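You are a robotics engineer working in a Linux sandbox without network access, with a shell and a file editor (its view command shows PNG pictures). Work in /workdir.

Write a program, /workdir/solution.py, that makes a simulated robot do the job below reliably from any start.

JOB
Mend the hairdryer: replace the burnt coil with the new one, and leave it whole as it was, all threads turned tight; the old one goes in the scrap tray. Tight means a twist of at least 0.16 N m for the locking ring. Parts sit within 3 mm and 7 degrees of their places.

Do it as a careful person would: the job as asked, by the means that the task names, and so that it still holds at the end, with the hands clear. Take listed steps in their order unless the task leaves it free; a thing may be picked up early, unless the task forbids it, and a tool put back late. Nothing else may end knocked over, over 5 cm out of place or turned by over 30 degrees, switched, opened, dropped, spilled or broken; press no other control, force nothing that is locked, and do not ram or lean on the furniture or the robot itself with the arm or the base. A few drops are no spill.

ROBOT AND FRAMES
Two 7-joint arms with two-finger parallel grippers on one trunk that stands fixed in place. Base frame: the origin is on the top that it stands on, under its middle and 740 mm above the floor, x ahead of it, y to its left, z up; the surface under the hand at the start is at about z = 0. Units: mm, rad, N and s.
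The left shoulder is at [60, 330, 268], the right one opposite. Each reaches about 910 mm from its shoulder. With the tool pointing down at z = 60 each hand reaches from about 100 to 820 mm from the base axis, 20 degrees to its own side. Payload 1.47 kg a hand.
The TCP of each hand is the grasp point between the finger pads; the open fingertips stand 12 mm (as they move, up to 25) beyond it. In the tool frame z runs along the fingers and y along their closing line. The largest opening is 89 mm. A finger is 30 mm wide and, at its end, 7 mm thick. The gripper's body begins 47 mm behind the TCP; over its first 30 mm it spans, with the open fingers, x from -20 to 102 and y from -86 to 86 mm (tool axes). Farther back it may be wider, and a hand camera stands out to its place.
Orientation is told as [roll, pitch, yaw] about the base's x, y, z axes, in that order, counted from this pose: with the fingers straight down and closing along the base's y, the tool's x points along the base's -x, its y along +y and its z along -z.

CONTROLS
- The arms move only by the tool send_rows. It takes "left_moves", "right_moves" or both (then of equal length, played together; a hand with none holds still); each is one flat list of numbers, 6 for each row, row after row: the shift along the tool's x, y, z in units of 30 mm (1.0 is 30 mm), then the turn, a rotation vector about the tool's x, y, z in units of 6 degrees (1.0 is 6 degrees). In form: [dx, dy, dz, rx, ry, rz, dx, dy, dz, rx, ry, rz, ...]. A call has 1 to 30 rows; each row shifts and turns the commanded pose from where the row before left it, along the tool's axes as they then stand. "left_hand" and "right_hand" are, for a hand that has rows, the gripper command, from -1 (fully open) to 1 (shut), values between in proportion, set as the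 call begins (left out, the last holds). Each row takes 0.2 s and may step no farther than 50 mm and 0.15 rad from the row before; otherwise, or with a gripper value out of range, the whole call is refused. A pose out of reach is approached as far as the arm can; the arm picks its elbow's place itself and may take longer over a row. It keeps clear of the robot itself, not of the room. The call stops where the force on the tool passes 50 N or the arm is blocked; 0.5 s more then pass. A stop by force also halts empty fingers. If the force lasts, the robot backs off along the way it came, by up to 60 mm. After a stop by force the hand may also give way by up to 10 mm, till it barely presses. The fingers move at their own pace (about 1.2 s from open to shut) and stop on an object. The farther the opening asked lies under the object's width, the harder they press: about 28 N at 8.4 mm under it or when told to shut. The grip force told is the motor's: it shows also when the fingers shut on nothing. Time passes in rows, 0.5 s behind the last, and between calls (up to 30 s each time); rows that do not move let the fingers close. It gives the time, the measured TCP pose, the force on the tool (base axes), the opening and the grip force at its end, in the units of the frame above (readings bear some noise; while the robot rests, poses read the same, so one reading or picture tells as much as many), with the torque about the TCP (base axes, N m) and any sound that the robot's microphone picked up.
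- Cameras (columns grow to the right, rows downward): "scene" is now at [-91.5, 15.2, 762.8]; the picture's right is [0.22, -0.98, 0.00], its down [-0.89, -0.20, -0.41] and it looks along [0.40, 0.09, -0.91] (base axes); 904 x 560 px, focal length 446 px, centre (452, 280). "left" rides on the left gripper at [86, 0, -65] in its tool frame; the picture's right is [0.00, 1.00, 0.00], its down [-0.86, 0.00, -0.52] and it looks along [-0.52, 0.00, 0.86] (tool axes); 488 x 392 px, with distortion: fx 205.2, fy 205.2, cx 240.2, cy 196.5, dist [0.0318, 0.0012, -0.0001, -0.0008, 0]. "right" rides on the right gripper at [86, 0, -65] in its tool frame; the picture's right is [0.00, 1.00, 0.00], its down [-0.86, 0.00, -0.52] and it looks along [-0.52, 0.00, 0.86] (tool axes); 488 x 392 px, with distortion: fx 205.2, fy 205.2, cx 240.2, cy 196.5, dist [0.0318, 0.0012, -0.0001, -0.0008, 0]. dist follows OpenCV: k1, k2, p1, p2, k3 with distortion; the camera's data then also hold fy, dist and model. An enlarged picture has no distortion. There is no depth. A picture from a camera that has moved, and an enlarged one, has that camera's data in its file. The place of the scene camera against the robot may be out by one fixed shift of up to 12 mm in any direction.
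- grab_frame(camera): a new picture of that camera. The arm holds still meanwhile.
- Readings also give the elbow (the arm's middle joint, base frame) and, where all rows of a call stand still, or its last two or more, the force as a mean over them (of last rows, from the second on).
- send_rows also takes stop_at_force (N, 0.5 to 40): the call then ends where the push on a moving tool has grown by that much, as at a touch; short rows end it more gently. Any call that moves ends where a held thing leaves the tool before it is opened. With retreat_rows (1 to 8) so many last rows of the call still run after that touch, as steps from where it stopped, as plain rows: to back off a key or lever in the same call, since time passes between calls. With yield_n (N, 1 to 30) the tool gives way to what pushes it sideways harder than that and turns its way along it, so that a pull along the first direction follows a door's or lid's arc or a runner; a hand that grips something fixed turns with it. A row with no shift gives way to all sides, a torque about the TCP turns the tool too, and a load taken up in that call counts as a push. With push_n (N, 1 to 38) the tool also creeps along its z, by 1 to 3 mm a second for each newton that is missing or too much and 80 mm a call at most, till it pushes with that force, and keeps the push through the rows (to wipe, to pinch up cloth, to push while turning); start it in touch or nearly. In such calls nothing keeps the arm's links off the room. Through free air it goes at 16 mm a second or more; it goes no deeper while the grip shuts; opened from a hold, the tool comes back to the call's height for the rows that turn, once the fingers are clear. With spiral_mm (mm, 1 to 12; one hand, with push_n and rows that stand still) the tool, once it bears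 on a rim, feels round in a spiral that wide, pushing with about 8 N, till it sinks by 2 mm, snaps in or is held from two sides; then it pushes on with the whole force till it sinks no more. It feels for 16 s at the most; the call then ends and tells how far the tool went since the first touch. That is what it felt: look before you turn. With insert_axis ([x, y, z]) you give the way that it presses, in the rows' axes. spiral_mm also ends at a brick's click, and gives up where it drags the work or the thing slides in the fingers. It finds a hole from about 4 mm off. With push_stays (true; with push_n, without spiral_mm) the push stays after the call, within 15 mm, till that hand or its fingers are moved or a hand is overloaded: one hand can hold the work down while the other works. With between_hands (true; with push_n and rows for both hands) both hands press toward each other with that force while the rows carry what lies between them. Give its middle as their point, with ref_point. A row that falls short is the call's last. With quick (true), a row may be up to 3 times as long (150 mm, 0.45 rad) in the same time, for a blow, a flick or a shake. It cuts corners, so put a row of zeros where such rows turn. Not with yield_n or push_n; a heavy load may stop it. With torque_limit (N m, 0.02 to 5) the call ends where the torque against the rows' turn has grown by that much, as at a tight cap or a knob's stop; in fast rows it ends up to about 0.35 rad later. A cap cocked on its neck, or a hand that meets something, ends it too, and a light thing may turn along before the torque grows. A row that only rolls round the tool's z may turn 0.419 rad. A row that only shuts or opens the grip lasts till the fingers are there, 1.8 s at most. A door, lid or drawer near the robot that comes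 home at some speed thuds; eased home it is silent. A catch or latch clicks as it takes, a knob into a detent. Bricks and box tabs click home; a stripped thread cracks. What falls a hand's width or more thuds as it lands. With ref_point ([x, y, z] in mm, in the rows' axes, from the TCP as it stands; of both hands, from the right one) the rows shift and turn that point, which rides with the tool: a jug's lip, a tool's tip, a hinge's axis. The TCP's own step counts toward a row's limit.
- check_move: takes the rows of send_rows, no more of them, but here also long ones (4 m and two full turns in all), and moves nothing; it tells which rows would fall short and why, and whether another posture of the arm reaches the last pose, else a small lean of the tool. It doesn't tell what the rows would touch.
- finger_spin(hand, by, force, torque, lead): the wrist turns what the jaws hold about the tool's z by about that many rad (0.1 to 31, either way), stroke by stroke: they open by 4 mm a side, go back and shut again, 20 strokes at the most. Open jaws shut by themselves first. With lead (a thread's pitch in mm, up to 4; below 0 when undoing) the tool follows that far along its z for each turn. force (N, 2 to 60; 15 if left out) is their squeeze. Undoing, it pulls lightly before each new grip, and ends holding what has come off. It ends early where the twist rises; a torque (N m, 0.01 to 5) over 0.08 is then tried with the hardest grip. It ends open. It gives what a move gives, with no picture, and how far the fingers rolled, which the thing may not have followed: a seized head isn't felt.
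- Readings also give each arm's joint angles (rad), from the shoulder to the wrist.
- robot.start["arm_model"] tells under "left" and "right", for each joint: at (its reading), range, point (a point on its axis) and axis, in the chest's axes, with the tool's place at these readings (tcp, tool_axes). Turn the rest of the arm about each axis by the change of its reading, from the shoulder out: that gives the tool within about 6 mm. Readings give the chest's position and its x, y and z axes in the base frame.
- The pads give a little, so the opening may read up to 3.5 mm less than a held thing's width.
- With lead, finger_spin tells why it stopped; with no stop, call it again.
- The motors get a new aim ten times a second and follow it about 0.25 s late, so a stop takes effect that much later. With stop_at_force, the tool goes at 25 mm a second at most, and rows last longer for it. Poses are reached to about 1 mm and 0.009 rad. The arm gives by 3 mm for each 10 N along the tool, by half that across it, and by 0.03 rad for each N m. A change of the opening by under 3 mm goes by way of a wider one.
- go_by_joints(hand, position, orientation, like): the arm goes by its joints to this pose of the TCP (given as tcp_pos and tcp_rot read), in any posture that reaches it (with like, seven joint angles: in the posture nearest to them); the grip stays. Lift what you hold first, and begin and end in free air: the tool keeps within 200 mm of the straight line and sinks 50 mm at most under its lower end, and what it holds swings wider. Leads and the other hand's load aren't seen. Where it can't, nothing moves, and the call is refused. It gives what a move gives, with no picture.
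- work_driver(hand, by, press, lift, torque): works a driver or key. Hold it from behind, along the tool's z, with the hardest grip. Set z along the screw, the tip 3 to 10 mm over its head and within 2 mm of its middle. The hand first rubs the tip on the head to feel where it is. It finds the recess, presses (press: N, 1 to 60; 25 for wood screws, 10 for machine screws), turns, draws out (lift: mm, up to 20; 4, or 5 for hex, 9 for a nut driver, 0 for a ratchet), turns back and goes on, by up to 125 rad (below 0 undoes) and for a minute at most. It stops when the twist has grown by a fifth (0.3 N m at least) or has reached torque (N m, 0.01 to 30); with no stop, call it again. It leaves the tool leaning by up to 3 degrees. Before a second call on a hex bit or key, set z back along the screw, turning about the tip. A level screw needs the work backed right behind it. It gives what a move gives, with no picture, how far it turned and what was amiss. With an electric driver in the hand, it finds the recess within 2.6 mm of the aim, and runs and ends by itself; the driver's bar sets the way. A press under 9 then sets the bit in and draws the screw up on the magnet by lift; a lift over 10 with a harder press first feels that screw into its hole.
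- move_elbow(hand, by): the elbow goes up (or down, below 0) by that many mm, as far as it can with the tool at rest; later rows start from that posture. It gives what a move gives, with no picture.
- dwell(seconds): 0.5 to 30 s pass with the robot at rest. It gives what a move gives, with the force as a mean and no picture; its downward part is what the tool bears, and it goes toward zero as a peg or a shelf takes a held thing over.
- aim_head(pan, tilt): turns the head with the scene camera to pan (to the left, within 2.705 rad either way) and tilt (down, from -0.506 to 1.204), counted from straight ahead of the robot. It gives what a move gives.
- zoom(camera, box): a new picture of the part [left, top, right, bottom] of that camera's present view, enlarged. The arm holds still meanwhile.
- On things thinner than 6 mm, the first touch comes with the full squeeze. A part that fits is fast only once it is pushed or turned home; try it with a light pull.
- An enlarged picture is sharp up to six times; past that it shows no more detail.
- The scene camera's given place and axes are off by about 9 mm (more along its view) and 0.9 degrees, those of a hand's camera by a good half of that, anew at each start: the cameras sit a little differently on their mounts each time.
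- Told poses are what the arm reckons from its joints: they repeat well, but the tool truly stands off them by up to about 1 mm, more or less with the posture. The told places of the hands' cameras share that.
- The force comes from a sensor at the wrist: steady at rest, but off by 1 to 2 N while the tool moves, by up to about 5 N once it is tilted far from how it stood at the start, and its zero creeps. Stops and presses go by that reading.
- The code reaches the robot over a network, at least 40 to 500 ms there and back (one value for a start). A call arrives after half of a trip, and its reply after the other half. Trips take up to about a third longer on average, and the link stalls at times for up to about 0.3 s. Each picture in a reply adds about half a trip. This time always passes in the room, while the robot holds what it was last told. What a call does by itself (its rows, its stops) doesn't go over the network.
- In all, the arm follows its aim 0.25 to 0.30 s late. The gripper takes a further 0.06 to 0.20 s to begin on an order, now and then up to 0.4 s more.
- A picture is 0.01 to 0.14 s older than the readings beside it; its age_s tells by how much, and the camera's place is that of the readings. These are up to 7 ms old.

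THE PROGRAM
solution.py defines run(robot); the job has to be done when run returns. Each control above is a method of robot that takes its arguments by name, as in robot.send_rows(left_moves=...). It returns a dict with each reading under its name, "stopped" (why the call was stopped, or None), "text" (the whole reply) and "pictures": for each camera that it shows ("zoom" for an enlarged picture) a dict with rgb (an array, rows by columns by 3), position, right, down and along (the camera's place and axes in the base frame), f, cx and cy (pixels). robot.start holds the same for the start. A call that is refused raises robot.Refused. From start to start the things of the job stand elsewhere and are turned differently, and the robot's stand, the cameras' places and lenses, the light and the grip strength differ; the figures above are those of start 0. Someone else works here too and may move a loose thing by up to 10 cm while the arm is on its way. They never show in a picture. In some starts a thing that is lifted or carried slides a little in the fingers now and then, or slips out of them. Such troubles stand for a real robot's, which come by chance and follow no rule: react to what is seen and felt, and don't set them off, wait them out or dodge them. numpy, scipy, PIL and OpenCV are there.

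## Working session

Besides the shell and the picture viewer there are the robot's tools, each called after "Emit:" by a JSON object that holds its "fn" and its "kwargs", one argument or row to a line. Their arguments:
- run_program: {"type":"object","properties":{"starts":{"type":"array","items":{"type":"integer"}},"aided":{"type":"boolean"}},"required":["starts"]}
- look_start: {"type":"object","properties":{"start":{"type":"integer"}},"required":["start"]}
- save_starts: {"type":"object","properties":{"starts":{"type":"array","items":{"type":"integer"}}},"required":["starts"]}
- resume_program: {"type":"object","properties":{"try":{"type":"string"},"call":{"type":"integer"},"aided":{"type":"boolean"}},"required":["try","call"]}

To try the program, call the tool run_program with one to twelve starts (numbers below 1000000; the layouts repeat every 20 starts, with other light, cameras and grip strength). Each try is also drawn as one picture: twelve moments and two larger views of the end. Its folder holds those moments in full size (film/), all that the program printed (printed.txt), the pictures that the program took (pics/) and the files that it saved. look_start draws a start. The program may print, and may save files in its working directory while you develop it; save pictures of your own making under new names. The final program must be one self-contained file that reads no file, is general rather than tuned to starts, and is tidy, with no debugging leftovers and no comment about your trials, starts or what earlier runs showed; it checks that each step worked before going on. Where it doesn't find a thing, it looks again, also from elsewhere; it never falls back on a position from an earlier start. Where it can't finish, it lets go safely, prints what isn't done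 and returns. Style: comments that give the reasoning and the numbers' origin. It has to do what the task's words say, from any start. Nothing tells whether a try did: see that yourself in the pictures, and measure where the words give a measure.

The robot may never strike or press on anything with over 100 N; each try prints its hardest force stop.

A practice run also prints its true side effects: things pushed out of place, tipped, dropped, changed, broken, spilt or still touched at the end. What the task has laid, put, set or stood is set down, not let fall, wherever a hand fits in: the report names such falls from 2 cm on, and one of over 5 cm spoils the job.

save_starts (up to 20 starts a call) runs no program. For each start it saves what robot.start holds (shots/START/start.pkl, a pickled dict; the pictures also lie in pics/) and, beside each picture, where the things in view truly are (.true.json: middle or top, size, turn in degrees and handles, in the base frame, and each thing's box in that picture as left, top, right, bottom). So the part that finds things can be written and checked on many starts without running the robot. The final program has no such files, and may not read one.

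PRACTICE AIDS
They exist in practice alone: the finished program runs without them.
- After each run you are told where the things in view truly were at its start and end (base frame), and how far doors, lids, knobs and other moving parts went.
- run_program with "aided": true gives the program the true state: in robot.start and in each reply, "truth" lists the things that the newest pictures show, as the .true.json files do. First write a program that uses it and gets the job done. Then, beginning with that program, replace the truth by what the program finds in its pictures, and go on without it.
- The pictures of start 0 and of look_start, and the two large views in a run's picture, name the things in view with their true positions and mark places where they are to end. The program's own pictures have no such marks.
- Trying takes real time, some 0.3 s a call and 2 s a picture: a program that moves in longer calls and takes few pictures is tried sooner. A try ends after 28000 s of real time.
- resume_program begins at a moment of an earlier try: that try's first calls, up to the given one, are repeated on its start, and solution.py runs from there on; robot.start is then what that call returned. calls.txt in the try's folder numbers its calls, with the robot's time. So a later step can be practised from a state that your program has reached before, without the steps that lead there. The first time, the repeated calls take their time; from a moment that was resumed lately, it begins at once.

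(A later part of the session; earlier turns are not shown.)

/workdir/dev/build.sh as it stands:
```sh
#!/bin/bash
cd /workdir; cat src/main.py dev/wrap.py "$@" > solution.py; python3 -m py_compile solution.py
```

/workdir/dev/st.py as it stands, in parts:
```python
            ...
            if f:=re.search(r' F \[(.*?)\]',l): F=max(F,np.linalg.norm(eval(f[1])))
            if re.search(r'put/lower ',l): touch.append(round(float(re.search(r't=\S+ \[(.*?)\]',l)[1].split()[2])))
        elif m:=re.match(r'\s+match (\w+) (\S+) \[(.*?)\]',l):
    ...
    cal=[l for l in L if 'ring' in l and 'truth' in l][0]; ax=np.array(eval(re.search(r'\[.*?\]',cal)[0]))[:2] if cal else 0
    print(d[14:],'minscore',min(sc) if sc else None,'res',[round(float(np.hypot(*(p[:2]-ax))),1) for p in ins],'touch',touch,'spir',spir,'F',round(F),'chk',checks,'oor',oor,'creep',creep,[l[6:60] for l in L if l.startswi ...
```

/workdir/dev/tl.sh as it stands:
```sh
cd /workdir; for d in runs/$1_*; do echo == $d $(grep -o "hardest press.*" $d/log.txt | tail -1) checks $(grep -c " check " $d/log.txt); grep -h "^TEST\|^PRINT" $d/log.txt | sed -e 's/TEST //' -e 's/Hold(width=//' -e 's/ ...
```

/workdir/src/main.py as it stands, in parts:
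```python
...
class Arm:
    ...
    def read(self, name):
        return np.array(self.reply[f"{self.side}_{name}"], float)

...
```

Emit:
{"fn": "run_program", "kwargs": {
  "starts": [2,3,7,8,9,11]
}}

```text
start 2: the program ran to its end; ended at 180 s after 125 calls; force stops 0; side effects: none; picture: runs/031_start2/film.png
truly, at the start (base frame, mm): coil middle [221.0, 133.0, 27.0], turned -88.0 degrees; rear shell middle [421.0, 244.0, 114.0], turned -135.0 degrees; locking ring middle [421.0, 244.0, 74.0], turned -135.0 degrees; scrap top [305.0, 16.0, 4.0], turned 150.0 degrees; leaflet middle [511.0, -63.0, 133.0], turned -132.0 degrees; scrap tray middle [305.0, 16.0, 15.0], turned 150.0 degrees; jam pot middle [456.0, 548.0, 18.0], turned -149.0 degrees
truly, at the end (base frame, mm): coil middle [456.0, 439.0, 19.0], turned -18.0 degrees; rear shell middle [421.0, 244.0, 114.0], turned -135.0 degrees; locking ring middle [421.0, 244.0, 74.0], turned -135.0 degrees; scrap top [305.0, 16.0, 4.0], turned 150.0 degrees; jam pot middle [456.0, 548.0, 18.0], turned -149.0 degrees; scrap tray middle [305.0, 16.0, 15.0], turned 150.0 degrees
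                                 ~~~~~~~~^^^^^^
  File "solution.py", line 735, in go
    self.check_hold()
    ~~~~~~~~~~~~~~~^^
  File "solution.py", line 727, in check_hold
    raise Mishap(f"the {self.held.name} slipped from the fingers")
<run_path>.Mishap: the new coil slipped from the fingers

start 3: the program ran to its end; ended at 322 s after 235 calls; force stops 0; side effects: none; picture: runs/031_start3/film.png
truly, at the start (base frame, mm): coil middle [278.0, 34.0, 27.0], turned 180.0 degrees; rear shell middle [385.0, 209.0, 114.0], turned -135.0 degrees; locking ring middle [385.0, 209.0, 74.0], turned -135.0 degrees; scrap top [166.0, -110.0, 4.0], turned -135.0 degrees; jam pot middle [421.0, 513.0, 18.0], turned -149.0 degrees; leaflet middle [588.0, -21.0, 133.0], turned -148.0 degrees; scrap tray middle [166.0, -110.0, 15.0], turned -135.0 degrees
truly, at the end (base frame, mm): coil middle [429.0, 319.0, 27.0], turned 61.0 degrees; rear shell middle [385.0, 208.0, 114.0], turned -135.0 degrees; locking ring middle [385.0, 209.0, 74.0], turned -135.0 degrees; scrap top [166.0, -110.0, 4.0], turned -135.0 degrees; jam pot middle [421.0, 513.0, 18.0], turned -149.0 degrees; leaflet middle [588.0, -21.0, 133.0], turned -148.0 degrees

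start 7: the program ran to its end; ended at 372 s after 208 calls; force stops 0; side effects: none; picture: runs/031_start7/film.png
truly, at the start (base frame, mm): coil middle [263.0, 186.0, 27.0], turned -51.0 degrees; rear shell middle [385.0, 209.0, 114.0], turned -135.0 degrees; locking ring middle [385.0, 209.0, 74.0], turned -135.0 degrees; scrap top [166.0, -110.0, 4.0], turned -135.0 degrees; leaflet middle [476.0, -91.0, 133.0], turned -132.0 degrees; jam pot middle [421.0, 513.0, 18.0], turned -149.0 degrees
truly, at the end (base frame, mm): coil middle [457.0, 306.0, 27.0], turned 135.0 degrees; rear shell middle [385.0, 209.0, 114.0], turned -135.0 degrees; locking ring middle [385.0, 209.0, 74.0], turned -135.0 degrees; scrap top [166.0, -110.0, 4.0], turned -135.0 degrees; jam pot middle [421.0, 513.0, 18.0], turned -149.0 degrees; leaflet middle [476.0, -91.0, 133.0], turned -132.0 degrees
Once more: the new coil is no longer where it was.

start 8: the program ran to its end; ended at 359 s after 203 calls; force stops 0; side effects: none; picture: runs/031_start8/film.png
truly, at the start (base frame, mm): coil middle [200.0, 126.0, 27.0], turned -122.0 degrees; rear shell middle [421.0, 244.0, 114.0], turned -135.0 degrees; locking ring middle [421.0, 244.0, 74.0], turned -135.0 degrees; scrap top [202.0, -74.0, 4.0], turned -135.0 degrees; leaflet middle [510.0, -51.0, 133.0], turned -144.0 degrees; jam pot middle [456.0, 548.0, 18.0], turned -149.0 degrees; scrap tray middle [202.0, -74.0, 15.0], turned -135.0 degrees
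truly, at the end (base frame, mm): coil middle [473.0, 352.0, 27.0], turned -106.0 degrees; rear shell middle [420.0, 244.0, 114.0], turned -135.0 degrees; locking ring middle [421.0, 244.0, 74.0], turned -135.0 degrees; scrap top [202.0, -74.0, 4.0], turned -135.0 degrees; jam pot middle [456.0, 548.0, 18.0], turned -149.0 degrees; leaflet middle [510.0, -51.0, 133.0], turned -144.0 degrees

start 9: the program ran to its end; ended at 302 s after 211 calls; force stops 0; side effects: none; picture: runs/031_start9/film.png
truly, at the start (base frame, mm): coil middle [375.0, -10.0, 27.0], turned 11.0 degrees; rear shell middle [350.0, 173.0, 114.0], turned -135.0 degrees; locking ring middle [350.0, 173.0, 74.0], turned -135.0 degrees; scrap top [131.0, -145.0, 4.0], turned -135.0 degrees; leaflet middle [510.0, -178.0, 133.0], turned -135.0 degrees; scrap tray middle [131.0, -145.0, 15.0], turned -135.0 degrees; jam pot middle [385.0, 477.0, 18.0], turned -149.0 degrees
truly, at the end (base frame, mm): coil middle [410.0, 274.0, 27.0], turned -27.0 degrees; rear shell middle [350.0, 173.0, 114.0], turned -135.0 degrees; locking ring middle [350.0, 173.0, 74.0], turned -135.0 degrees; scrap top [131.0, -145.0, 4.0], turned -135.0 degrees; jam pot middle [385.0, 477.0, 18.0], turned -149.0 degrees

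start 11: the program ran to its end; ended at 294 s after 202 calls; force stops 0; side effects: none; picture: runs/031_start11/film.png
truly, at the start (base frame, mm): coil middle [356.0, 107.0, 27.0], turned -141.0 degrees; rear shell middle [350.0, 244.0, 114.0], turned -135.0 degrees; locking ring middle [350.0, 244.0, 74.0], turned -135.0 degrees; scrap top [218.0, 7.0, 4.0], turned 152.0 degrees; leaflet middle [599.0, 62.0, 133.0], turned -130.0 degrees; scrap tray middle [218.0, 7.0, 15.0], turned 152.0 degrees; jam pot middle [385.0, 548.0, 18.0], turned -149.0 degrees
truly, at the end (base frame, mm): coil middle [406.0, 349.0, 27.0], turned 30.0 degrees; rear shell middle [350.0, 244.0, 114.0], turned -135.0 degrees; locking ring middle [350.0, 244.0, 74.0], turned -135.0 degrees; scrap top [218.0, 7.0, 4.0], turned 152.0 degrees; jam pot middle [385.0, 548.0, 18.0], turned -149.0 degrees; leaflet middle [599.0, 62.0, 133.0], turned -130.0 degrees; scrap tray middle [218.0, 7.0, 15.0], turned 152.0 degrees
```

```bash
bash /workdir/dev/tl.sh 031
```

```text
== runs/031_start11 checks 53
dropped at [358 357 85 138 -52];lies [368 349 0 ] 312;hold 33, 38, 35);stands [394 351 0 ]
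dropped at [394 396 85 134 -52];lies [403 384 0 ] 309;hold 33, 38, 35);stands [392 352 0 ]
dropped at [390 412 85 155 -52];lies [402 405 0 ] 330;hold 33, 38, 35);stands [388 350 0 ]
dropped at [278 469 85 70 -52];lies [271 457 0 ] 249;hold 33, 38, -48);stands [408 351 0 ];
== runs/031_start2 checks 31
dropped at [334 431 85 79 -52];lies [331 416 0 ] 258;hold 33, 38, 35);stands [465 351 0 ]
dropped at [352 431 85 138 -52];lies [363 421 0 ] 318;hold 33, 38, 35);stands [464 352 0 ];
== runs/031_start3 checks 69
dropped at [575 189 85 59 -52];lies [568 176 0 ] 237;hold 33, 38, 35);stands [428 317 0 ]
dropped at [470 355 85 187 -52];lies [481 352 0 ] 6;hold 33, 38, 35);stands [430 317 0 ]
dropped at [519 164 85 201 -52];lies [528 174 0 ] 24;hold 33, 30, 0);lies [431 327 0 ] 120;hold 33, 38, -48);stands [439 315 0 ]
dropped at [270 378 85 262 -52];lies [264 389 0 ] 81;hold 33, 38, 35);stands [428 319 0 ];
== runs/031_start7 checks 52
PRINT Once more: the new coil is no longer where it was
dropped at [185 197 85 264 -52];lies [187 211 0 ] 87;hold 33, 38, -48);stands [458 305 0 ]
dropped at [297 439 85 155 -52];lies [310 440 0 ] 336;hold 33, 38, 35);stands [447 307 0 ]
dropped at [580 341 85 108 -52];lies [582 326 0 ] 285;hold 33, 38, 35);stands [446 308 0 ]
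dropped at [598 275 85 33 -52];lies [579 264 0 ] 210;hold 33, 38, -48);stands [456 306 0 ];
== runs/031_start8 checks 51
dropped at [271 284 85 244 -52];lies [274 296 0 ] 66;hold 33, 38, 35);stands [464 353 0 ]
dropped at [458 125 85 22 -52];lies [443 119 0 ] 201;hold 33, 45, -48);stands [473 350 0 ]
dropped at [508 424 85 315 -52];lies [497 429 0 ] 132;hold 33, 38, 35);stands [462 353 0 ]
dropped at [495 365 85 35 -52];lies [480 355 0 ] 213;hold 33, 38, -48);stands [471 352 0 ];
== runs/031_start9 checks 57
dropped at [466 368 85 70 -52];lies [460 358 0 ] 252;hold 33, 38, 35);stands [408 272 0 ]
dropped at [199 215 85 256 -52];lies [208 225 0 ] 78;hold 33, 38, 35);stands [408 274 0 ]
dropped at [370 363 85 66 -52];lies [362 349 0 ] 246;hold 33, 38, 35);stands [408 274 0 ]
dropped at [389 344 85 66 -52];lies [378 335 0 ] 246;hold 33, 38, 35);stands [410 273 0 ];
```

```bash
cd /workdir && dev/build.sh && cp src/main.py dev/main_v32.py && python3 - <<'EOF'
s=open('/workdir/dev/st.py').read()
s=s.replace("""    cal=[l for l in L if 'ring' in l and 'truth' in l][0]; ax=np.array(eval(re.search(r'\\[.*?\\]',cal)[0]))[:2] if cal else 0
""","""    ax=np.mean([p[:2] for p in ins[-2:]],axis=0) if ins else 0
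""").replace("re.search(r'put/lower ',l)","re.search(r'/lower n=',l)").replace("'F',round(F),","'F',round(F),[m for m in re.findall(r'hardest press[^|\\n]*','\\n'.join(L))][-1:],")
open('/workdir/dev/st.py','w').write(s)
EOF
```

```text
(no output)
```

Emit:
{"fn": "run_program", "kwargs": {
  "starts": [30,37,40,0,24,4,2,20,45,46]
}}

```text
start 30: the program ran to its end; ended at 655 s after 365 calls; force stops 0; side effects: none; picture: runs/032_start30/film.png
truly, at the start (base frame, mm): coil middle [183.0, 216.0, 27.0], turned 111.0 degrees; rear shell middle [279.0, 173.0, 114.0], turned -135.0 degrees; locking ring middle [279.0, 173.0, 74.0], turned -135.0 degrees; scrap top [60.0, -145.0, 4.0], turned -135.0 degrees; jam pot middle [315.0, 477.0, 18.0], turned -149.0 degrees; leaflet middle [507.0, 84.0, 133.0], turned -124.0 degrees
truly, at the end (base frame, mm): coil middle [280.0, 173.0, 72.0], turned 46.0 degrees; rear shell middle [280.0, 173.0, 114.0], turned -135.0 degrees; locking ring middle [279.0, 173.0, 74.0], turned -113.0 degrees; burnt coil middle [62.0, -146.0, 31.0], turned -174.0 degrees; scrap top [60.0, -145.0, 4.0], turned -135.0 degrees; jam pot middle [315.0, 477.0, 18.0], turned -149.0 degrees; leaflet middle [507.0, 84.0, 133.0], turned -124.0 degrees
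The locking ring took a twist of 0.84 N m.
The hairdryer is mended, and the burnt coil is in the scrap tray.

start 37: the program ran to its end; ended at 263 s after 210 calls; force stops 0; side effects: none; picture: runs/032_start37/film.png
truly, at the start (base frame, mm): coil middle [26.0, 135.0, 27.0], turned 143.0 degrees; rear shell middle [279.0, 173.0, 114.0], turned -135.0 degrees; locking ring middle [279.0, 173.0, 74.0], turned -135.0 degrees; scrap top [60.0, -145.0, 4.0], turned -135.0 degrees; leaflet middle [538.0, 17.0, 133.0], turned -136.0 degrees; jam pot middle [315.0, 477.0, 18.0], turned -149.0 degrees
truly, at the end (base frame, mm): coil middle [26.0, 135.0, 27.0], turned 143.0 degrees; heat shield middle [279.0, 173.0, 77.0], turned -144.0 degrees; fan motor middle [280.0, 172.0, 125.0], turned -144.0 degrees; fan wheel middle [279.0, 176.0, 139.0], turned -179.0 degrees; rear shell middle [329.0, 283.0, 39.0], turned -95.0 degrees; locking ring middle [329.0, 282.0, 9.0], turned -93.0 degrees; scrap top [60.0, -145.0, 4.0], turned -135.0 degrees; leaflet middle [538.0, 17.0, 133.0], turned -136.0 degrees; scrap tray middle [60.0, -145.0, 15.0], turned -135.0 degrees
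Once more: the motor stack slipped from the fingers.
Stopped: the motor stack is not to be seen anywhere.
Not done: take out fan, motor and heat shield; put the burnt coil in the scrap tray; fit the new coil; put back heat shield, motor and fan; put on the rear shell; tighten the locking ring.

start 40: the program ran to its end; ended at 582 s after 350 calls; force stops 0; side effects: none; picture: runs/032_start40/film.png
truly, at the start (base frame, mm): coil middle [162.0, 265.0, 27.0], turned -152.0 degrees; rear shell middle [315.0, 279.0, 114.0], turned -135.0 degrees; locking ring middle [315.0, 279.0, 74.0], turned -135.0 degrees; scrap top [150.0, 32.0, 4.0], turned 53.0 degrees; leaflet middle [438.0, -40.0, 133.0], turned -127.0 degrees; jam pot middle [350.0, 583.0, 18.0], turned -149.0 degrees; scrap tray middle [150.0, 32.0, 15.0], turned 53.0 degrees
truly, at the end (base frame, mm): coil middle [315.0, 279.0, 72.0], turned 163.0 degrees; heat shield middle [436.0, 267.0, 28.0], turned -135.0 degrees; fan motor middle [314.0, 279.0, 122.0], turned -137.0 degrees; fan wheel middle [314.0, 280.0, 137.0], turned -135.0 degrees; rear shell middle [314.0, 280.0, 114.0], turned -132.0 degrees; locking ring middle [315.0, 279.0, 74.0], turned -133.0 degrees; burnt coil middle [151.0, 31.0, 31.0], turned 178.0 degrees; scrap top [150.0, 32.0, 4.0], turned 53.0 degrees; jam pot middle [350.0, 583.0, 18.0], turned -149.0 degrees
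Once more: the motor stack does not stand as it was put.
The locking ring took a twist of 0.66 N m.
The hairdryer is mended, and the burnt coil is in the scrap tray.

start 0: the program ran to its end; ended at 614 s after 333 calls; force stops 0; side effects: none; picture: runs/032_start0/film.png
truly, at the start (base frame, mm): coil middle [162.0, 265.0, 27.0], turned -152.0 degrees; rear shell middle [315.0, 279.0, 114.0], turned -135.0 degrees; locking ring middle [315.0, 279.0, 74.0], turned -135.0 degrees; scrap top [150.0, 32.0, 4.0], turned 53.0 degrees; leaflet middle [438.0, -40.0, 133.0], turned -127.0 degrees; jam pot middle [350.0, 583.0, 18.0], turned -149.0 degrees; scrap tray middle [150.0, 32.0, 15.0], turned 53.0 degrees
truly, at the end (base frame, mm): coil middle [316.0, 279.0, 72.0], turned 164.0 degrees; heat shield middle [316.0, 279.0, 77.0], turned -135.0 degrees; fan motor middle [315.0, 279.0, 123.0], turned -135.0 degrees; fan wheel middle [315.0, 279.0, 138.0], turned -135.0 degrees; rear shell middle [315.0, 279.0, 114.0], turned -135.0 degrees; locking ring middle [315.0, 279.0, 74.0], turned -37.0 degrees; burnt coil middle [152.0, 31.0, 31.0], turned 163.0 degrees; scrap top [150.0, 32.0, 4.0], turned 53.0 degrees; jam pot middle [350.0, 583.0, 18.0], turned -149.0 degrees
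The locking ring took a twist of 0.41 N m.
The hairdryer is mended, and the burnt coil is in the scrap tray.

start 24: the program ran to its end; ended at 495 s after 297 calls; force stops 0; side effects: none; picture: runs/032_start24/film.png
truly, at the start (base frame, mm): coil middle [247.0, 193.0, 27.0], turned 3.0 degrees; rear shell middle [350.0, 173.0, 114.0], turned -135.0 degrees; locking ring middle [350.0, 173.0, 74.0], turned -135.0 degrees; scrap top [153.0, -96.0, 4.0], turned -144.0 degrees; leaflet middle [529.0, 16.0, 133.0], turned -150.0 degrees; jam pot middle [385.0, 477.0, 18.0], turned -149.0 degrees
truly, at the end (base frame, mm): rear shell middle [350.0, 174.0, 114.0], turned -135.0 degrees; locking ring middle [350.0, 173.0, 74.0], turned -134.0 degrees; burnt coil middle [154.0, -98.0, 31.0], turned -180.0 degrees; scrap top [153.0, -96.0, 4.0], turned -144.0 degrees; jam pot middle [385.0, 477.0, 18.0], turned -149.0 degrees
The locking ring took a twist of 0.45 N m.
The hairdryer is mended, and the burnt coil is in the scrap tray.

start 4: the program ran to its end; ended at 475 s after 295 calls; force stops 0; side effects: none; picture: runs/032_start4/film.png
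truly, at the start (base frame, mm): coil middle [247.0, 193.0, 27.0], turned 3.0 degrees; rear shell middle [350.0, 173.0, 114.0], turned -135.0 degrees; locking ring middle [350.0, 173.0, 74.0], turned -135.0 degrees; scrap top [153.0, -96.0, 4.0], turned -144.0 degrees; leaflet middle [529.0, 16.0, 133.0], turned -150.0 degrees; jam pot middle [385.0, 477.0, 18.0], turned -148.0 degrees; scrap tray middle [153.0, -96.0, 15.0], turned -144.0 degrees
truly, at the end (base frame, mm): heat shield middle [350.0, 173.0, 77.0], turned -135.0 degrees; rear shell middle [350.0, 173.0, 114.0], turned -135.0 degrees; locking ring middle [350.0, 173.0, 74.0], turned -140.0 degrees; burnt coil middle [153.0, -98.0, 31.0], turned -179.0 degrees; scrap top [153.0, -96.0, 4.0], turned -144.0 degrees; jam pot middle [385.0, 477.0, 18.0], turned -148.0 degrees
The locking ring took a twist of 0.44 N m.
The hairdryer is mended, and the burnt coil is in the scrap tray.

start 2: the program ran to its end; ended at 571 s after 322 calls; force stops 0; side effects: none; picture: runs/032_start2/film.png
truly, at the start (base frame, mm): coil middle [221.0, 133.0, 27.0], turned -88.0 degrees; rear shell middle [421.0, 244.0, 114.0], turned -135.0 degrees; locking ring middle [421.0, 244.0, 74.0], turned -135.0 degrees; scrap top [305.0, 16.0, 4.0], turned 150.0 degrees; leaflet middle [511.0, -63.0, 133.0], turned -132.0 degrees; scrap tray middle [305.0, 16.0, 15.0], turned 150.0 degrees; jam pot middle [456.0, 548.0, 18.0], turned -149.0 degrees
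truly, at the end (base frame, mm): coil middle [421.0, 244.0, 72.0], turned -72.0 degrees; heat shield middle [420.0, 244.0, 77.0], turned -129.0 degrees; fan motor middle [421.0, 244.0, 123.0], turned -122.0 degrees; fan wheel middle [421.0, 245.0, 138.0], turned -167.0 degrees; rear shell middle [421.0, 244.0, 114.0], turned -135.0 degrees; locking ring middle [421.0, 244.0, 74.0], turned -45.0 degrees; burnt coil middle [304.0, 15.0, 31.0], turned 144.0 degrees; scrap top [305.0, 16.0, 4.0], turned 150.0 degrees; jam pot middle [456.0, 548.0, 18.0], turned -149.0 degrees
Once more: the motor stack slipped from the fingers.
The locking ring took a twist of 0.41 N m.
The hairdryer is mended, and the burnt coil is in the scrap tray.

start 20: the program ran to its end; ended at 533 s after 334 calls; force stops 0; side effects: none; picture: runs/032_start20/film.png
truly, at the start (base frame, mm): coil middle [162.0, 265.0, 27.0], turned -152.0 degrees; rear shell middle [315.0, 279.0, 114.0], turned -135.0 degrees; locking ring middle [315.0, 279.0, 74.0], turned -135.0 degrees; scrap top [150.0, 32.0, 4.0], turned 53.0 degrees; leaflet middle [438.0, -40.0, 133.0], turned -127.0 degrees; jam pot middle [350.0, 583.0, 18.0], turned -149.0 degrees; scrap tray middle [150.0, 32.0, 15.0], turned 53.0 degrees
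truly, at the end (base frame, mm): coil middle [315.0, 279.0, 72.0], turned -135.0 degrees; heat shield middle [315.0, 279.0, 77.0], turned -135.0 degrees; fan motor middle [315.0, 279.0, 123.0], turned -135.0 degrees; fan wheel middle [315.0, 279.0, 138.0], turned -135.0 degrees; rear shell middle [314.0, 280.0, 114.0], turned -139.0 degrees; locking ring middle [315.0, 279.0, 74.0], turned -46.0 degrees; burnt coil middle [151.0, 32.0, 31.0], turned 178.0 degrees; scrap top [150.0, 32.0, 4.0], turned 53.0 degrees; jam pot middle [350.0, 583.0, 18.0], turned -149.0 degrees
The locking ring took a twist of 0.44 N m.
The hairdryer is mended, and the burnt coil is in the scrap tray.

start 45: the program ran to its end; ended at 550 s after 330 calls; force stops 0; side effects: none; picture: runs/032_start45/film.png
truly, at the start (base frame, mm): coil middle [169.0, 255.0, 27.0], turned 132.0 degrees; rear shell middle [350.0, 173.0, 114.0], turned -135.0 degrees; locking ring middle [350.0, 173.0, 74.0], turned -135.0 degrees; scrap top [131.0, -145.0, 4.0], turned -135.0 degrees; leaflet middle [581.0, 79.0, 133.0], turned -142.0 degrees; jam pot middle [385.0, 477.0, 18.0], turned -148.0 degrees
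truly, at the end (base frame, mm): coil middle [351.0, 173.0, 72.0], turned 103.0 degrees; rear shell middle [350.0, 173.0, 114.0], turned -135.0 degrees; locking ring middle [350.0, 173.0, 74.0], turned -134.0 degrees; burnt coil middle [132.0, -145.0, 31.0], turned 173.0 degrees; scrap top [131.0, -145.0, 4.0], turned -135.0 degrees; jam pot middle [385.0, 477.0, 18.0], turned -148.0 degrees
The locking ring took a twist of 0.65 N m.
The hairdryer is mended, and the burnt coil is in the scrap tray.

start 46: the program ran to its end; ended at 533 s after 294 calls; force stops 0; side effects: none; picture: runs/032_start46/film.png
truly, at the start (base frame, mm): coil middle [187.0, 110.0, 27.0], turned 132.0 degrees; rear shell middle [421.0, 244.0, 114.0], turned -135.0 degrees; locking ring middle [421.0, 244.0, 74.0], turned -135.0 degrees; scrap top [202.0, -74.0, 4.0], turned -135.0 degrees; leaflet middle [552.0, -12.0, 133.0], turned -137.0 degrees; scrap tray middle [202.0, -74.0, 15.0], turned -135.0 degrees; jam pot middle [456.0, 548.0, 18.0], turned -149.0 degrees
truly, at the end (base frame, mm): coil middle [422.0, 244.0, 72.0], turned 163.0 degrees; heat shield middle [421.0, 245.0, 77.0], turned -135.0 degrees; fan motor middle [421.0, 245.0, 123.0], turned -135.0 degrees; fan wheel middle [420.0, 245.0, 138.0], turned -135.0 degrees; rear shell middle [421.0, 244.0, 114.0], turned -135.0 degrees; locking ring middle [421.0, 244.0, 74.0], turned -135.0 degrees; burnt coil middle [202.0, -76.0, 31.0], turned 168.0 degrees; scrap top [202.0, -74.0, 4.0], turned -135.0 degrees; jam pot middle [456.0, 548.0, 18.0], turned -149.0 degrees
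The locking ring took a twist of 0.44 N m.
The hairdryer is mended, and the burnt coil is in the scrap tray.
```

```bash
cd /workdir && python3 dev/st.py 32 | cut -c1-260
```

```text
032_start0 minscore 0.54 res [0.7, 0.6, 0.1, 0.1] touch [65, 58, 61, 57, 102, 108, 163, 140] spir 0 F 7 [] chk 66 oor 0 creep 5 []
032_start2 minscore 0.6 res [0.6, 0.6, 0.2, 0.2] touch [65, 58, 61, 102, 107, 162, 140] spir 1 F 6 [] chk 48 oor 0 creep 2 ['Once more: the motor stack slipped from the fingers.']
032_start20 minscore 0.57 res [1.0, 0.4, 0.2, 0.2] touch [65, 58, 61, 57, 102, 108, 163, 140] spir 0 F 11 [] chk 58 oor 0 creep 14 []
032_start24 minscore 0.6 res [0.2, 0.7, 0.2, 0.2] touch [65, 59, 65, 102, 108, 163, 141] spir 0 F 6 [] chk 45 oor 0 creep 8 []
032_start30 minscore 0.54 res [0.6, 1.1, 0.2, 0.2] touch [65, 59, 61, 58, 102, 107, 163, 140] spir 0 F 8 [] chk 67 oor 0 creep 1 []
032_start37 minscore 0.18 res [] touch [65] spir 0 F 7 [] chk 32 oor 0 creep 0 ['Once more: the motor stack slipped from the fingers.', 'Stopped: the motor stack is not to be seen anywhere.', 'Not done: take out fan, motor and heat shield; put the']
032_start4 minscore 0.58 res [0.3, 0.4, 0.2, 0.2] touch [65, 58, 66, 101, 108, 163, 140] spir 0 F 5 [] chk 45 oor 0 creep 7 []
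032_start40 minscore 0.58 res [1.4, 5.2, 0.9, 0.1, 0.1] touch [65, 58, 65, 57, 102, 127, 107, 171, 140] spir 1 F 6 [] chk 67 oor 0 creep 2 ['Once more: the motor stack does not stand as it was pu']
032_start45 minscore 0.53 res [0.6, 0.2, 0.1, 0.1] touch [66, 59, 61, 75, 102, 107, 163, 140] spir 0 F 6 [] chk 50 oor 0 creep 24 []
032_start46 minscore 0.59 res [0.6, 0.8, 0.1, 0.1] touch [65, 58, 61, 102, 108, 163, 140] spir 0 F 7 [] chk 45 oor 0 creep 2 []
```

```bash
cd /workdir && ls && wc -l src/main.py && sed -n 1,420p src/main.py
```

```text
__pycache__
dev
pics
runs
shots
solution.py
src
start0
1236 src/main.py
"""Replace the burnt coil of a hairdryer and close it again.

The dryer stands nose down in a fixture. From the top: the rear shell, held by a locking ring; under
it the fan, motor and heat shield, which lift out as one stack; under those the coil. The left arm
does all the work, and the right one stands aside. Units: mm, degrees, N, N m; base frame.
"""
from collections import namedtuple
from functools import lru_cache, partial
from itertools import product

import cv2
import numpy as np
from scipy.ndimage import maximum_filter1d
from scipy.optimize import least_squares
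from scipy.spatial.transform import Rotation


class Trouble(Exception):
    """The job cannot go on."""


class Mishap(Trouble):
    """A part is not where it should be; taking it up again may put that right."""


def rotation(rotvec):
    return Rotation.from_rotvec(rotvec).as_matrix()


def heading(degrees):
    return np.array([np.cos(np.radians(degrees)), np.sin(np.radians(degrees))])


def bearing(vector):
    return np.degrees(np.arctan2(vector[1], vector[0]))


def wrap(degrees):
    return (degrees + 180) % 360 - 180


def apart(a, b):
    """Distance between two points as seen from above."""
    return np.hypot(a[0] - b[0], a[1] - b[1])


# ---------------------------------------------------------------------------------------- seeing

class View:
    """A picture with its camera. `mount` is the camera's true shift and turn against the told one."""

    def __init__(self, picture, mount):
        told = np.column_stack([picture[key] for key in ("right", "down", "along")])
        self.picture = picture
        self.origin = picture["position"] + told @ mount[:3]
        self.axes = told @ rotation(mount[3:])
        self.rgb = picture["rgb"].astype(np.float32)
        self.size = np.array(self.rgb.shape[1::-1])
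        self.focal = np.array([picture["f"], picture.get("fy", picture["f"])])
        self.centre = np.array([picture["cx"], picture["cy"]]) - 0.5
        self.dist = picture.get("dist", np.zeros(5))

    def local(self, points):
        return (np.asarray(points) - self.origin) @ self.axes

    def pixel(self, points):
        local = self.local(points)
        depth = np.maximum(local[..., 2], 1e-3)
        x, y = local[..., 0] / depth, local[..., 1] / depth
        k1, k2, p1, p2 = self.dist[:4]
        rr = np.minimum(x * x + y * y, 9)  # far outside the picture the lens model means nothing
        gain = 1 + k1 * rr + k2 * rr * rr
        bent = np.stack([x * gain + 2 * p1 * x * y + p2 * (rr + 2 * x * x),
                         y * gain + p1 * (rr + 2 * y * y) + 2 * p2 * x * y], axis=-1)
        return self.centre + self.focal * bent

    def at_height(self, point, z):
        """Where the line of sight through `point` passes the height z."""
        ray = np.asarray(point) - self.origin
        return self.origin + ray * (z - self.origin[2]) / ray[2]

    def plan(self, centre, reach, step):
        """The level plane through `centre` drawn to scale: colours, places, and what is in view."""
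        ticks = np.arange(-round(reach / step), round(reach / step) + 1) * step
        x, y = np.meshgrid(centre[0] + ticks, centre[1] + ticks)
        points = np.dstack([x, y, np.full_like(x, centre[2])])
        pixels = self.pixel(points).astype(np.float32)
        seen = ((pixels >= 0) & (pixels <= self.size - 1)).all(axis=-1)
        rgb = cv2.remap(self.rgb, pixels, None, cv2.INTER_LINEAR, borderMode=cv2.BORDER_REPLICATE)
        return rgb, points, seen


# A pattern is a flat face drawn to scale: shade(x, y) is 1 where it is light, 0 where it is dark and
# nan where it does not matter. Matching is by normalised correlation, so exposure and tint drop out.
Pattern = namedtuple("Pattern", "shade radius step channel angles")
Hit = namedtuple("Hit", "score point angle")


def grille_shade(x, y):
    """The rear shell's top: light bars every 4 mm from r = 3.7, and a rim from r = 22 to 25."""
    r = np.hypot(x, y)
    return np.where(r < 24.7, (r > 22) | (r > 2) & (np.abs((r - 1.7) % 4 - 2) < 0.9), np.nan)


def star_shade(x, y):
    """A coil's top: three crossed mica plates, 1.8 mm thick."""
    off = np.min([np.abs(x * s - y * c) for c, s in map(heading, (0, 60, 120))], axis=0)
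    return np.where((np.hypot(x, y) < 15) & (off < 2.6), off < 0.9, np.nan)


def fan_shade(x, y):
    """The fan's top: hub and rim. The blades between them may stand any way."""
    r = np.hypot(x, y)
    light = (r > 2.2) & (r < 6) | (r > 17.7) & (r < 19)
    return np.where((r < 7.5) | (r > 16) & (r < 20), light, np.nan)


def leaflet_shade(x, y):
    """The leaflet's front edge, 420 mm long, with the card at x > 0 and bare table before it."""
    card = (x > 0) & (np.abs(y) < 210)
    return np.where((x > -40) & (x < np.where(np.abs(y) < 200, 25, 0)) & (np.abs(y) < 240)
                    | (x >= 0) & (x < 15) & (np.abs(y) > 225) & (np.abs(y) < 260), card, np.nan)


def side_shade(eye, x, y):
    """The outline of a coil on its side, foot toward +x, for a camera at `eye`: a body 33 mm thick and
    54 long, on a disc 41 wide and 4 thick. Each line of sight is followed through the coil's height."""
    height = np.linspace(-20, 20, 21)[:, None, None]
    along = x + (eye[0] - x) * height / eye[2]
    off_axis = np.hypot(y + (eye[1] - y) * height / eye[2], height)
    coil, with_margin = (((np.abs(along) < 27 + m) & (off_axis < np.where(along > 23 - m, 20.5, 16.5) + m)).any(0)
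                         for m in (0, 7))
    return np.where(with_margin, coil, np.nan)


def lightness(rgb):
    return np.log(rgb[..., 1] + 20)


def sootiness(rgb):
    """Lightness of black things: what shines through their gaps counts no more than their lit edges."""
    return np.log(np.minimum(rgb[..., 1], 40) + 10)


def blackness(rgb):
    return -np.log(np.clip(rgb.max(axis=-1), 30, 80))


def yellowness(rgb):
    """High for mica and copper, but not for the red tray."""
    return np.clip(np.log((rgb[..., 1] + 10) / (rgb[..., 2] + 10)), -0.05, 0.25)


def orangeness(rgb):
    return (rgb[..., 0] - rgb[..., 2]) / 100


def warmth(rgb):
    """Red against blue, counted from the table's, which is the coolest large surface in view."""
    ratio = np.log((rgb[..., 0] + 10) / (rgb[..., 2] + 10))
    return ratio - np.percentile(ratio, 25)


def creaminess(rgb):
    return np.clip(warmth(rgb), 0, 0.3)


GRILLE = Pattern(grille_shade, 25, 0.4, lightness, (0,))
STAR = Pattern(star_shade, 15, 0.4, lightness, range(0, 60, 4))
BURNT_STAR = STAR._replace(channel=sootiness)
FAN = Pattern(fan_shade, 20, 0.4, orangeness, (0,))
LEAFLET = Pattern(leaflet_shade, 265, 5, creaminess, range(-36, 37, 3))
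SURE = 0.38  # midway between a face that is there (0.5 or more) and a chance likeness (under 0.25)
SURE_STAR = 0.47  # the plates of a coil on its side look a little like its star
SURE_OUTLINE = 0.73  # an outline says less than a face: a fingertip of the hand scores up to 0.7


@lru_cache(maxsize=200)
def stencil(shade, radius, step, angle):
    """A pattern turned by `angle` as zero-mean weights and their mask, drawn 3 x finer for smooth edges."""
    cells = 2 * int(np.ceil(radius / step)) + 1
    ticks = (np.arange(3 * cells) - (3 * cells - 1) / 2) * step / 3
    x, y = np.meshgrid(ticks, ticks)
    c, s = heading(angle)
    drawn = shade(c * x + s * y, c * y - s * x).reshape(cells, 3, cells, 3).mean(axis=(1, 3))
    mask = np.isfinite(drawn)
    weights = np.where(mask, drawn - drawn[mask].mean(), 0)
    return (weights / np.linalg.norm(weights)).astype(np.float32), mask.astype(np.float32)


def match(view, pattern, near, reach):
    """The best place of a level pattern within `reach` of the point `near`, at that point's height."""
    rgb, points, _ = view.plan(near, reach + pattern.radius + pattern.step, pattern.step)
    image = pattern.channel(rgb).astype(np.float32)
    image -= image.mean()
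    best = Hit(-1, np.asarray(near), 0)
    for angle in pattern.angles:
        weights, mask = stencil(pattern.shade, pattern.radius, pattern.step, angle)
        fit, total, squares = (cv2.matchTemplate(a, b, cv2.TM_CCORR)
                               for a, b in ((image, weights), (image, mask), (image * image, mask)))
        # The added grain of 3 % keeps blank areas from scoring by chance.
        spread = np.maximum(squares - total ** 2 / mask.sum(), 0) + mask.sum() * 0.03 ** 2
        score = fit / np.sqrt(spread)
        row, col = np.unravel_index(score[1:-1, 1:-1].argmax(), np.subtract(score.shape, 2))
        peak = score[row:row + 3, col:col + 3]
        if peak[1, 1] > best.score:
            between = [np.clip(0.5 * (a - c) / min(a - 2 * b + c, -1e-6), -1, 1)
                       for a, b, c in (peak[1], peak[:, 1])]
            point = points[row + 1 + len(mask) // 2, col + 1 + len(mask) // 2]
            best = Hit(float(peak[1, 1]), point + np.r_[between, 0] * pattern.step, angle)
    return best


def match_by_size(view, pattern, near, reach, span):
    """Like match, but the height is free by `span` either way and follows from the apparent size."""
    step = 0.02 * (view.origin[2] - near[2])  # 2 % of size shifts a rim by a quarter of its width
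    count = np.ceil(span / step)
    hit = max((match(view, pattern, view.at_height(near, near[2] + k * step), reach)
               for k in np.arange(-count, count + 1)), key=lambda h: h.score)
    return max((match(view, pattern, view.at_height(hit.point, hit.point[2] + k * step), 2)
                for k in np.linspace(-1, 1, 9)), key=lambda h: h.score)


def match_side(view, channel, near, reach):
    """Like match, for a coil on its side; the hit's angle is the way to its foot."""
    def best(near, reach, step, angles):
        eyes = ((view.origin - near) @ rotation([0, 0, np.radians(angle)]) for angle in angles)
        return max((match(view, Pattern(partial(side_shade, eye), 50, step, channel, (angle,)), near, reach)
                    for eye, angle in zip(eyes, angles)), key=lambda hit: hit.score)

    rough = best(near, reach, 3, np.arange(0, 360, 15))
    return best(rough.point, 8, 1.5, rough.angle + np.r_[-12:13:3, 168:193:3])


class Plan:
    """A level plane drawn to scale, its colours counted from the table's."""
    STEP = 3

    def __init__(self, view, centre, reach):
        rgb, self.points, self.seen = view.plan(centre, reach, self.STEP)
        logs = np.log(cv2.GaussianBlur(rgb, (3, 3), 0) + 10)
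        ratio = logs[..., 0] - logs[..., 2]
        coolest = self.seen & (ratio <= np.percentile(ratio[self.seen], 50))
        logs -= np.median(logs[coolest], axis=0)
        # Warmth: plate -0.12, table 0, white 0.22, card 0.3, and copper, gold or red over 0.5.
        self.warm = logs[..., 0] - logs[..., 2]
        self.red = logs[..., 0] - logs[..., 1]
        self.light = logs[..., 1]

    def blobs(self, mask, least_area, join=0):
        """The patches of `mask` as arrays of xy, largest first; gaps up to `join` wide are bridged."""
        mask = (mask & self.seen).astype(np.uint8)
        bridge = np.ones((join // self.STEP | 1,) * 2, np.uint8)
        count, labels = cv2.connectedComponents(cv2.morphologyEx(mask, cv2.MORPH_CLOSE, bridge))
        found = [self.points[(labels == k) & (mask > 0)][:, :2] for k in range(1, count)]
        return sorted((xy for xy in found if len(xy) * self.STEP ** 2 >= least_area), key=len, reverse=True)

    def is_bare(self, xy, radius):
        """Whether nothing but table shows within `radius` of xy."""
        disc = np.linalg.norm(self.points[..., :2] - xy[:2], axis=-1) < radius
        table = self.seen & (np.abs(self.warm) < 0.09) & (np.abs(self.light) < 0.5)
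        return disc.any() and table[disc].mean() > 0.98


def rectangle(xy):
    """Middle, length, width and direction of the smallest rectangle round these points."""
    middle, (a, b), angle = cv2.minAreaRect(xy.astype(np.float32))
    return (np.array(middle), a, b, angle) if a > b else (np.array(middle), b, a, angle + 90)


# ---------------------------------------------------------------------------------------- moving
# A pose is [x, y, z, yaw, lean]. The jaws always close level. With a lean the fingers point toward
# the yaw, which takes the camera down. The yaw is not wrapped: it keeps count of the wrist's turn.

SHOULDER = np.array([60.0, 330.0])  # of the left arm
STRAIGHT_DOWN = np.diag([-1.0, 1.0, -1.0])
FULL_GAP = 89.0
OUT_OF_REACH = "out of reach"


def tool_axes(pose):
    return rotation([0, 0, np.radians(pose[3])]) @ STRAIGHT_DOWN @ rotation([0, -np.radians(pose[4]), 0])


def drawn_back(pose, distance):
    """The pose `distance` back along the fingers."""
    return np.r_[pose[:3] - distance * tool_axes(pose)[:, 2], pose[3:]]


def at_height(pose, z):
    return np.r_[pose[:2], z, pose[3:]]


def straight(start, end, step=40.0, turn_step=7.5):
    """Poses from start to end, one for each row (the robot allows 50 mm and 8.6 degrees)."""
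    change = end - start
    count = int(np.ceil(max(np.linalg.norm(change[:3]) / step, np.hypot(*change[3:]) / turn_step, 1e-6)))
    return [start + change * k / count for k in range(1, count + 1)]


def round_shoulder(start, end, pace):
    """Like straight, but on an arc round the shoulder, so that the hand never comes too near it."""
    polar = [np.r_[apart(p, SHOULDER), bearing(p[:2] - SHOULDER), p[2:]] for p in (start, end)]
    change = polar[1] - polar[0]
    length = np.linalg.norm([change[0], np.radians(change[1]) * max(polar[0][0], polar[1][0]), change[2]])
    count = int(np.ceil(max(length / 36, np.hypot(*change[3:]) / 7.5, 1e-6) / pace))
    steps = [polar[0] + change * k / count for k in range(1, count + 1)]
    return [np.r_[SHOULDER + p[0] * heading(p[1]), p[2:]] for p in steps]


class Arm:
    """Turns poses into the robot's relative rows."""

    def __init__(self, robot, side):
        self.robot, self.side = robot, side
        self.reply = robot.start
        self.gap_asked = FULL_GAP
        joints = self.read("joint angles")
        self.pose = np.r_[0, 0, 0, 180 + np.degrees(joints[6] - joints[0] - joints[2]), 0]
        self.take_stock()

    def read(self, name):
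        return np.array(self.reply[f"{self.side}_{name}"], float)

    @property
    def position(self):
        return self.read("tcp_pos")

    @property
    def axes(self):
        return Rotation.from_euler("xyz", self.read("tcp_rot")).as_matrix() @ STRAIGHT_DOWN

    @property
    def gap(self):
        return float(self.read("finger_gap"))

    def take_stock(self):
        """Go on from the measured pose, as the robot does after a stop."""
        self.aim = self.position, self.axes
        _, across, along = self.axes.T
        yaw = self.pose[3] + wrap(bearing(across) - 90 - self.pose[3])
        self.pose = np.r_[self.position, yaw, bearing([-along[2], along[:2] @ heading(yaw)])]

    def rows(self, poses):
        """The rows through these poses, and the aim that they leave. The robot drops the tiniest
        steps, so they are dropped here too and made up for in later rows."""
        position, axes = self.aim
        numbers = []
        for pose in poses:
            turn = Rotation.from_matrix(axes.T @ tool_axes(pose)).as_rotvec(degrees=True)
            row = np.r_[(pose[:3] - position) @ axes / 30, turn / 6].round(3)
            row[np.abs(row) < 0.003] = 0
            position, axes = position + axes @ row[:3] * 30, axes @ rotation(np.radians(row[3:] * 6))
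            numbers += row.tolist()
        return {f"{self.side}_moves": numbers}, (position, axes)

    def can_follow(self, poses):
        thinned = poses[::-((len(poses) + 29) // 30)][::-1]  # a check takes 30 rows, but also long ones
        return "every row is in reach" in self.robot.check_move(**self.rows(thinned)[0])["text"]

    def follow(self, poses, loaded=False, **options):
        """Go through the poses. Returns why the robot stopped short, or None."""
        for first in range(0, len(poses), 30):
            part = poses[first:first + 30]
            moves, aim = self.rows(part)
            self.reply = self.robot.send_rows(**moves, **options)
            if self.reply["stopped"] or OUT_OF_REACH in self.reply["text"]:
                self.take_stock()
                return self.reply["stopped"] or OUT_OF_REACH
            self.aim, self.pose = aim, part[-1]
            if not loaded:
                # The robot's own aim is never told. Each reading lies within 1 mm of it, so drawing
                # ours part of the way toward the readings keeps the two from drifting apart.
                turn = Rotation.from_matrix(aim[1].T @ self.axes).as_rotvec()
                self.aim = aim[0] + 0.4 * (self.position - aim[0]), aim[1] @ rotation(0.4 * turn)
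        return None

    def move(self, pose, step=40.0, **options):
        return self.follow(straight(self.pose, pose, step), **options)

    def set_gap(self, gap):
        self.gap_asked = gap
        self.reply = self.robot.send_rows(**{f"{self.side}_moves": [0.0] * 6,
                                             f"{self.side}_hand": 1 - 2 * gap / FULL_GAP})

    def feel_for_hole(self, force, width):
        self.reply = self.robot.send_rows(**{f"{self.side}_moves": [0.0] * 12}, push_n=force, spiral_mm=width)
        self.take_stock()


# ---------------------------------------------------------------------------------------- keeping clear

CLEARANCE = 12  # covers the head camera's error about where things stand
Box = namedtuple("Box", "middle axes half rounding")


def block(xy, direction, length, width, height):
    return Box(np.r_[xy[:2], height / 2], rotation([0, 0, np.radians(direction)]),
               np.array([length, width, height]) / 2, 0)


def post(xy, radius, height):
    """An upright round thing. Its rounded top is raised so that it covers the real edge."""
    core = max(height - radius / 2, 0)
    return Box(np.r_[xy[:2], core / 2], np.eye(3), np.array([0, 0, core / 2]), radius)


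def hand_balls(gap):
    """Balls [x, y, z, radius] in the tool frame that cover fingers, knuckles, camera, body and wrist."""
    side = gap / 2
    jaw = [(0, side + 3, 10, 15), (0, side + 8, -15, 17), (0, side + 22, -45, 20), (0, side + 15, -75, 25)]
    return np.array(jaw + [(x, -y, z, r) for x, y, z, r in jaw]
                    + [(86, 0, -70, 28), (55, 0, -110, 35), (0, 0, -95, 48), (0, 0, -150, 55),
                       (0, 0, -200, 60), (0, 0, -250, 80), (-70, 0, -270, 75)], float)


def room(poses, balls, boxes):
    """The least distance between the balls, carried through these poses, and the boxes."""
    centres = np.array([pose[:3] + balls[:, :3] @ tool_axes(pose).T for pose in poses])
    least = np.inf
```

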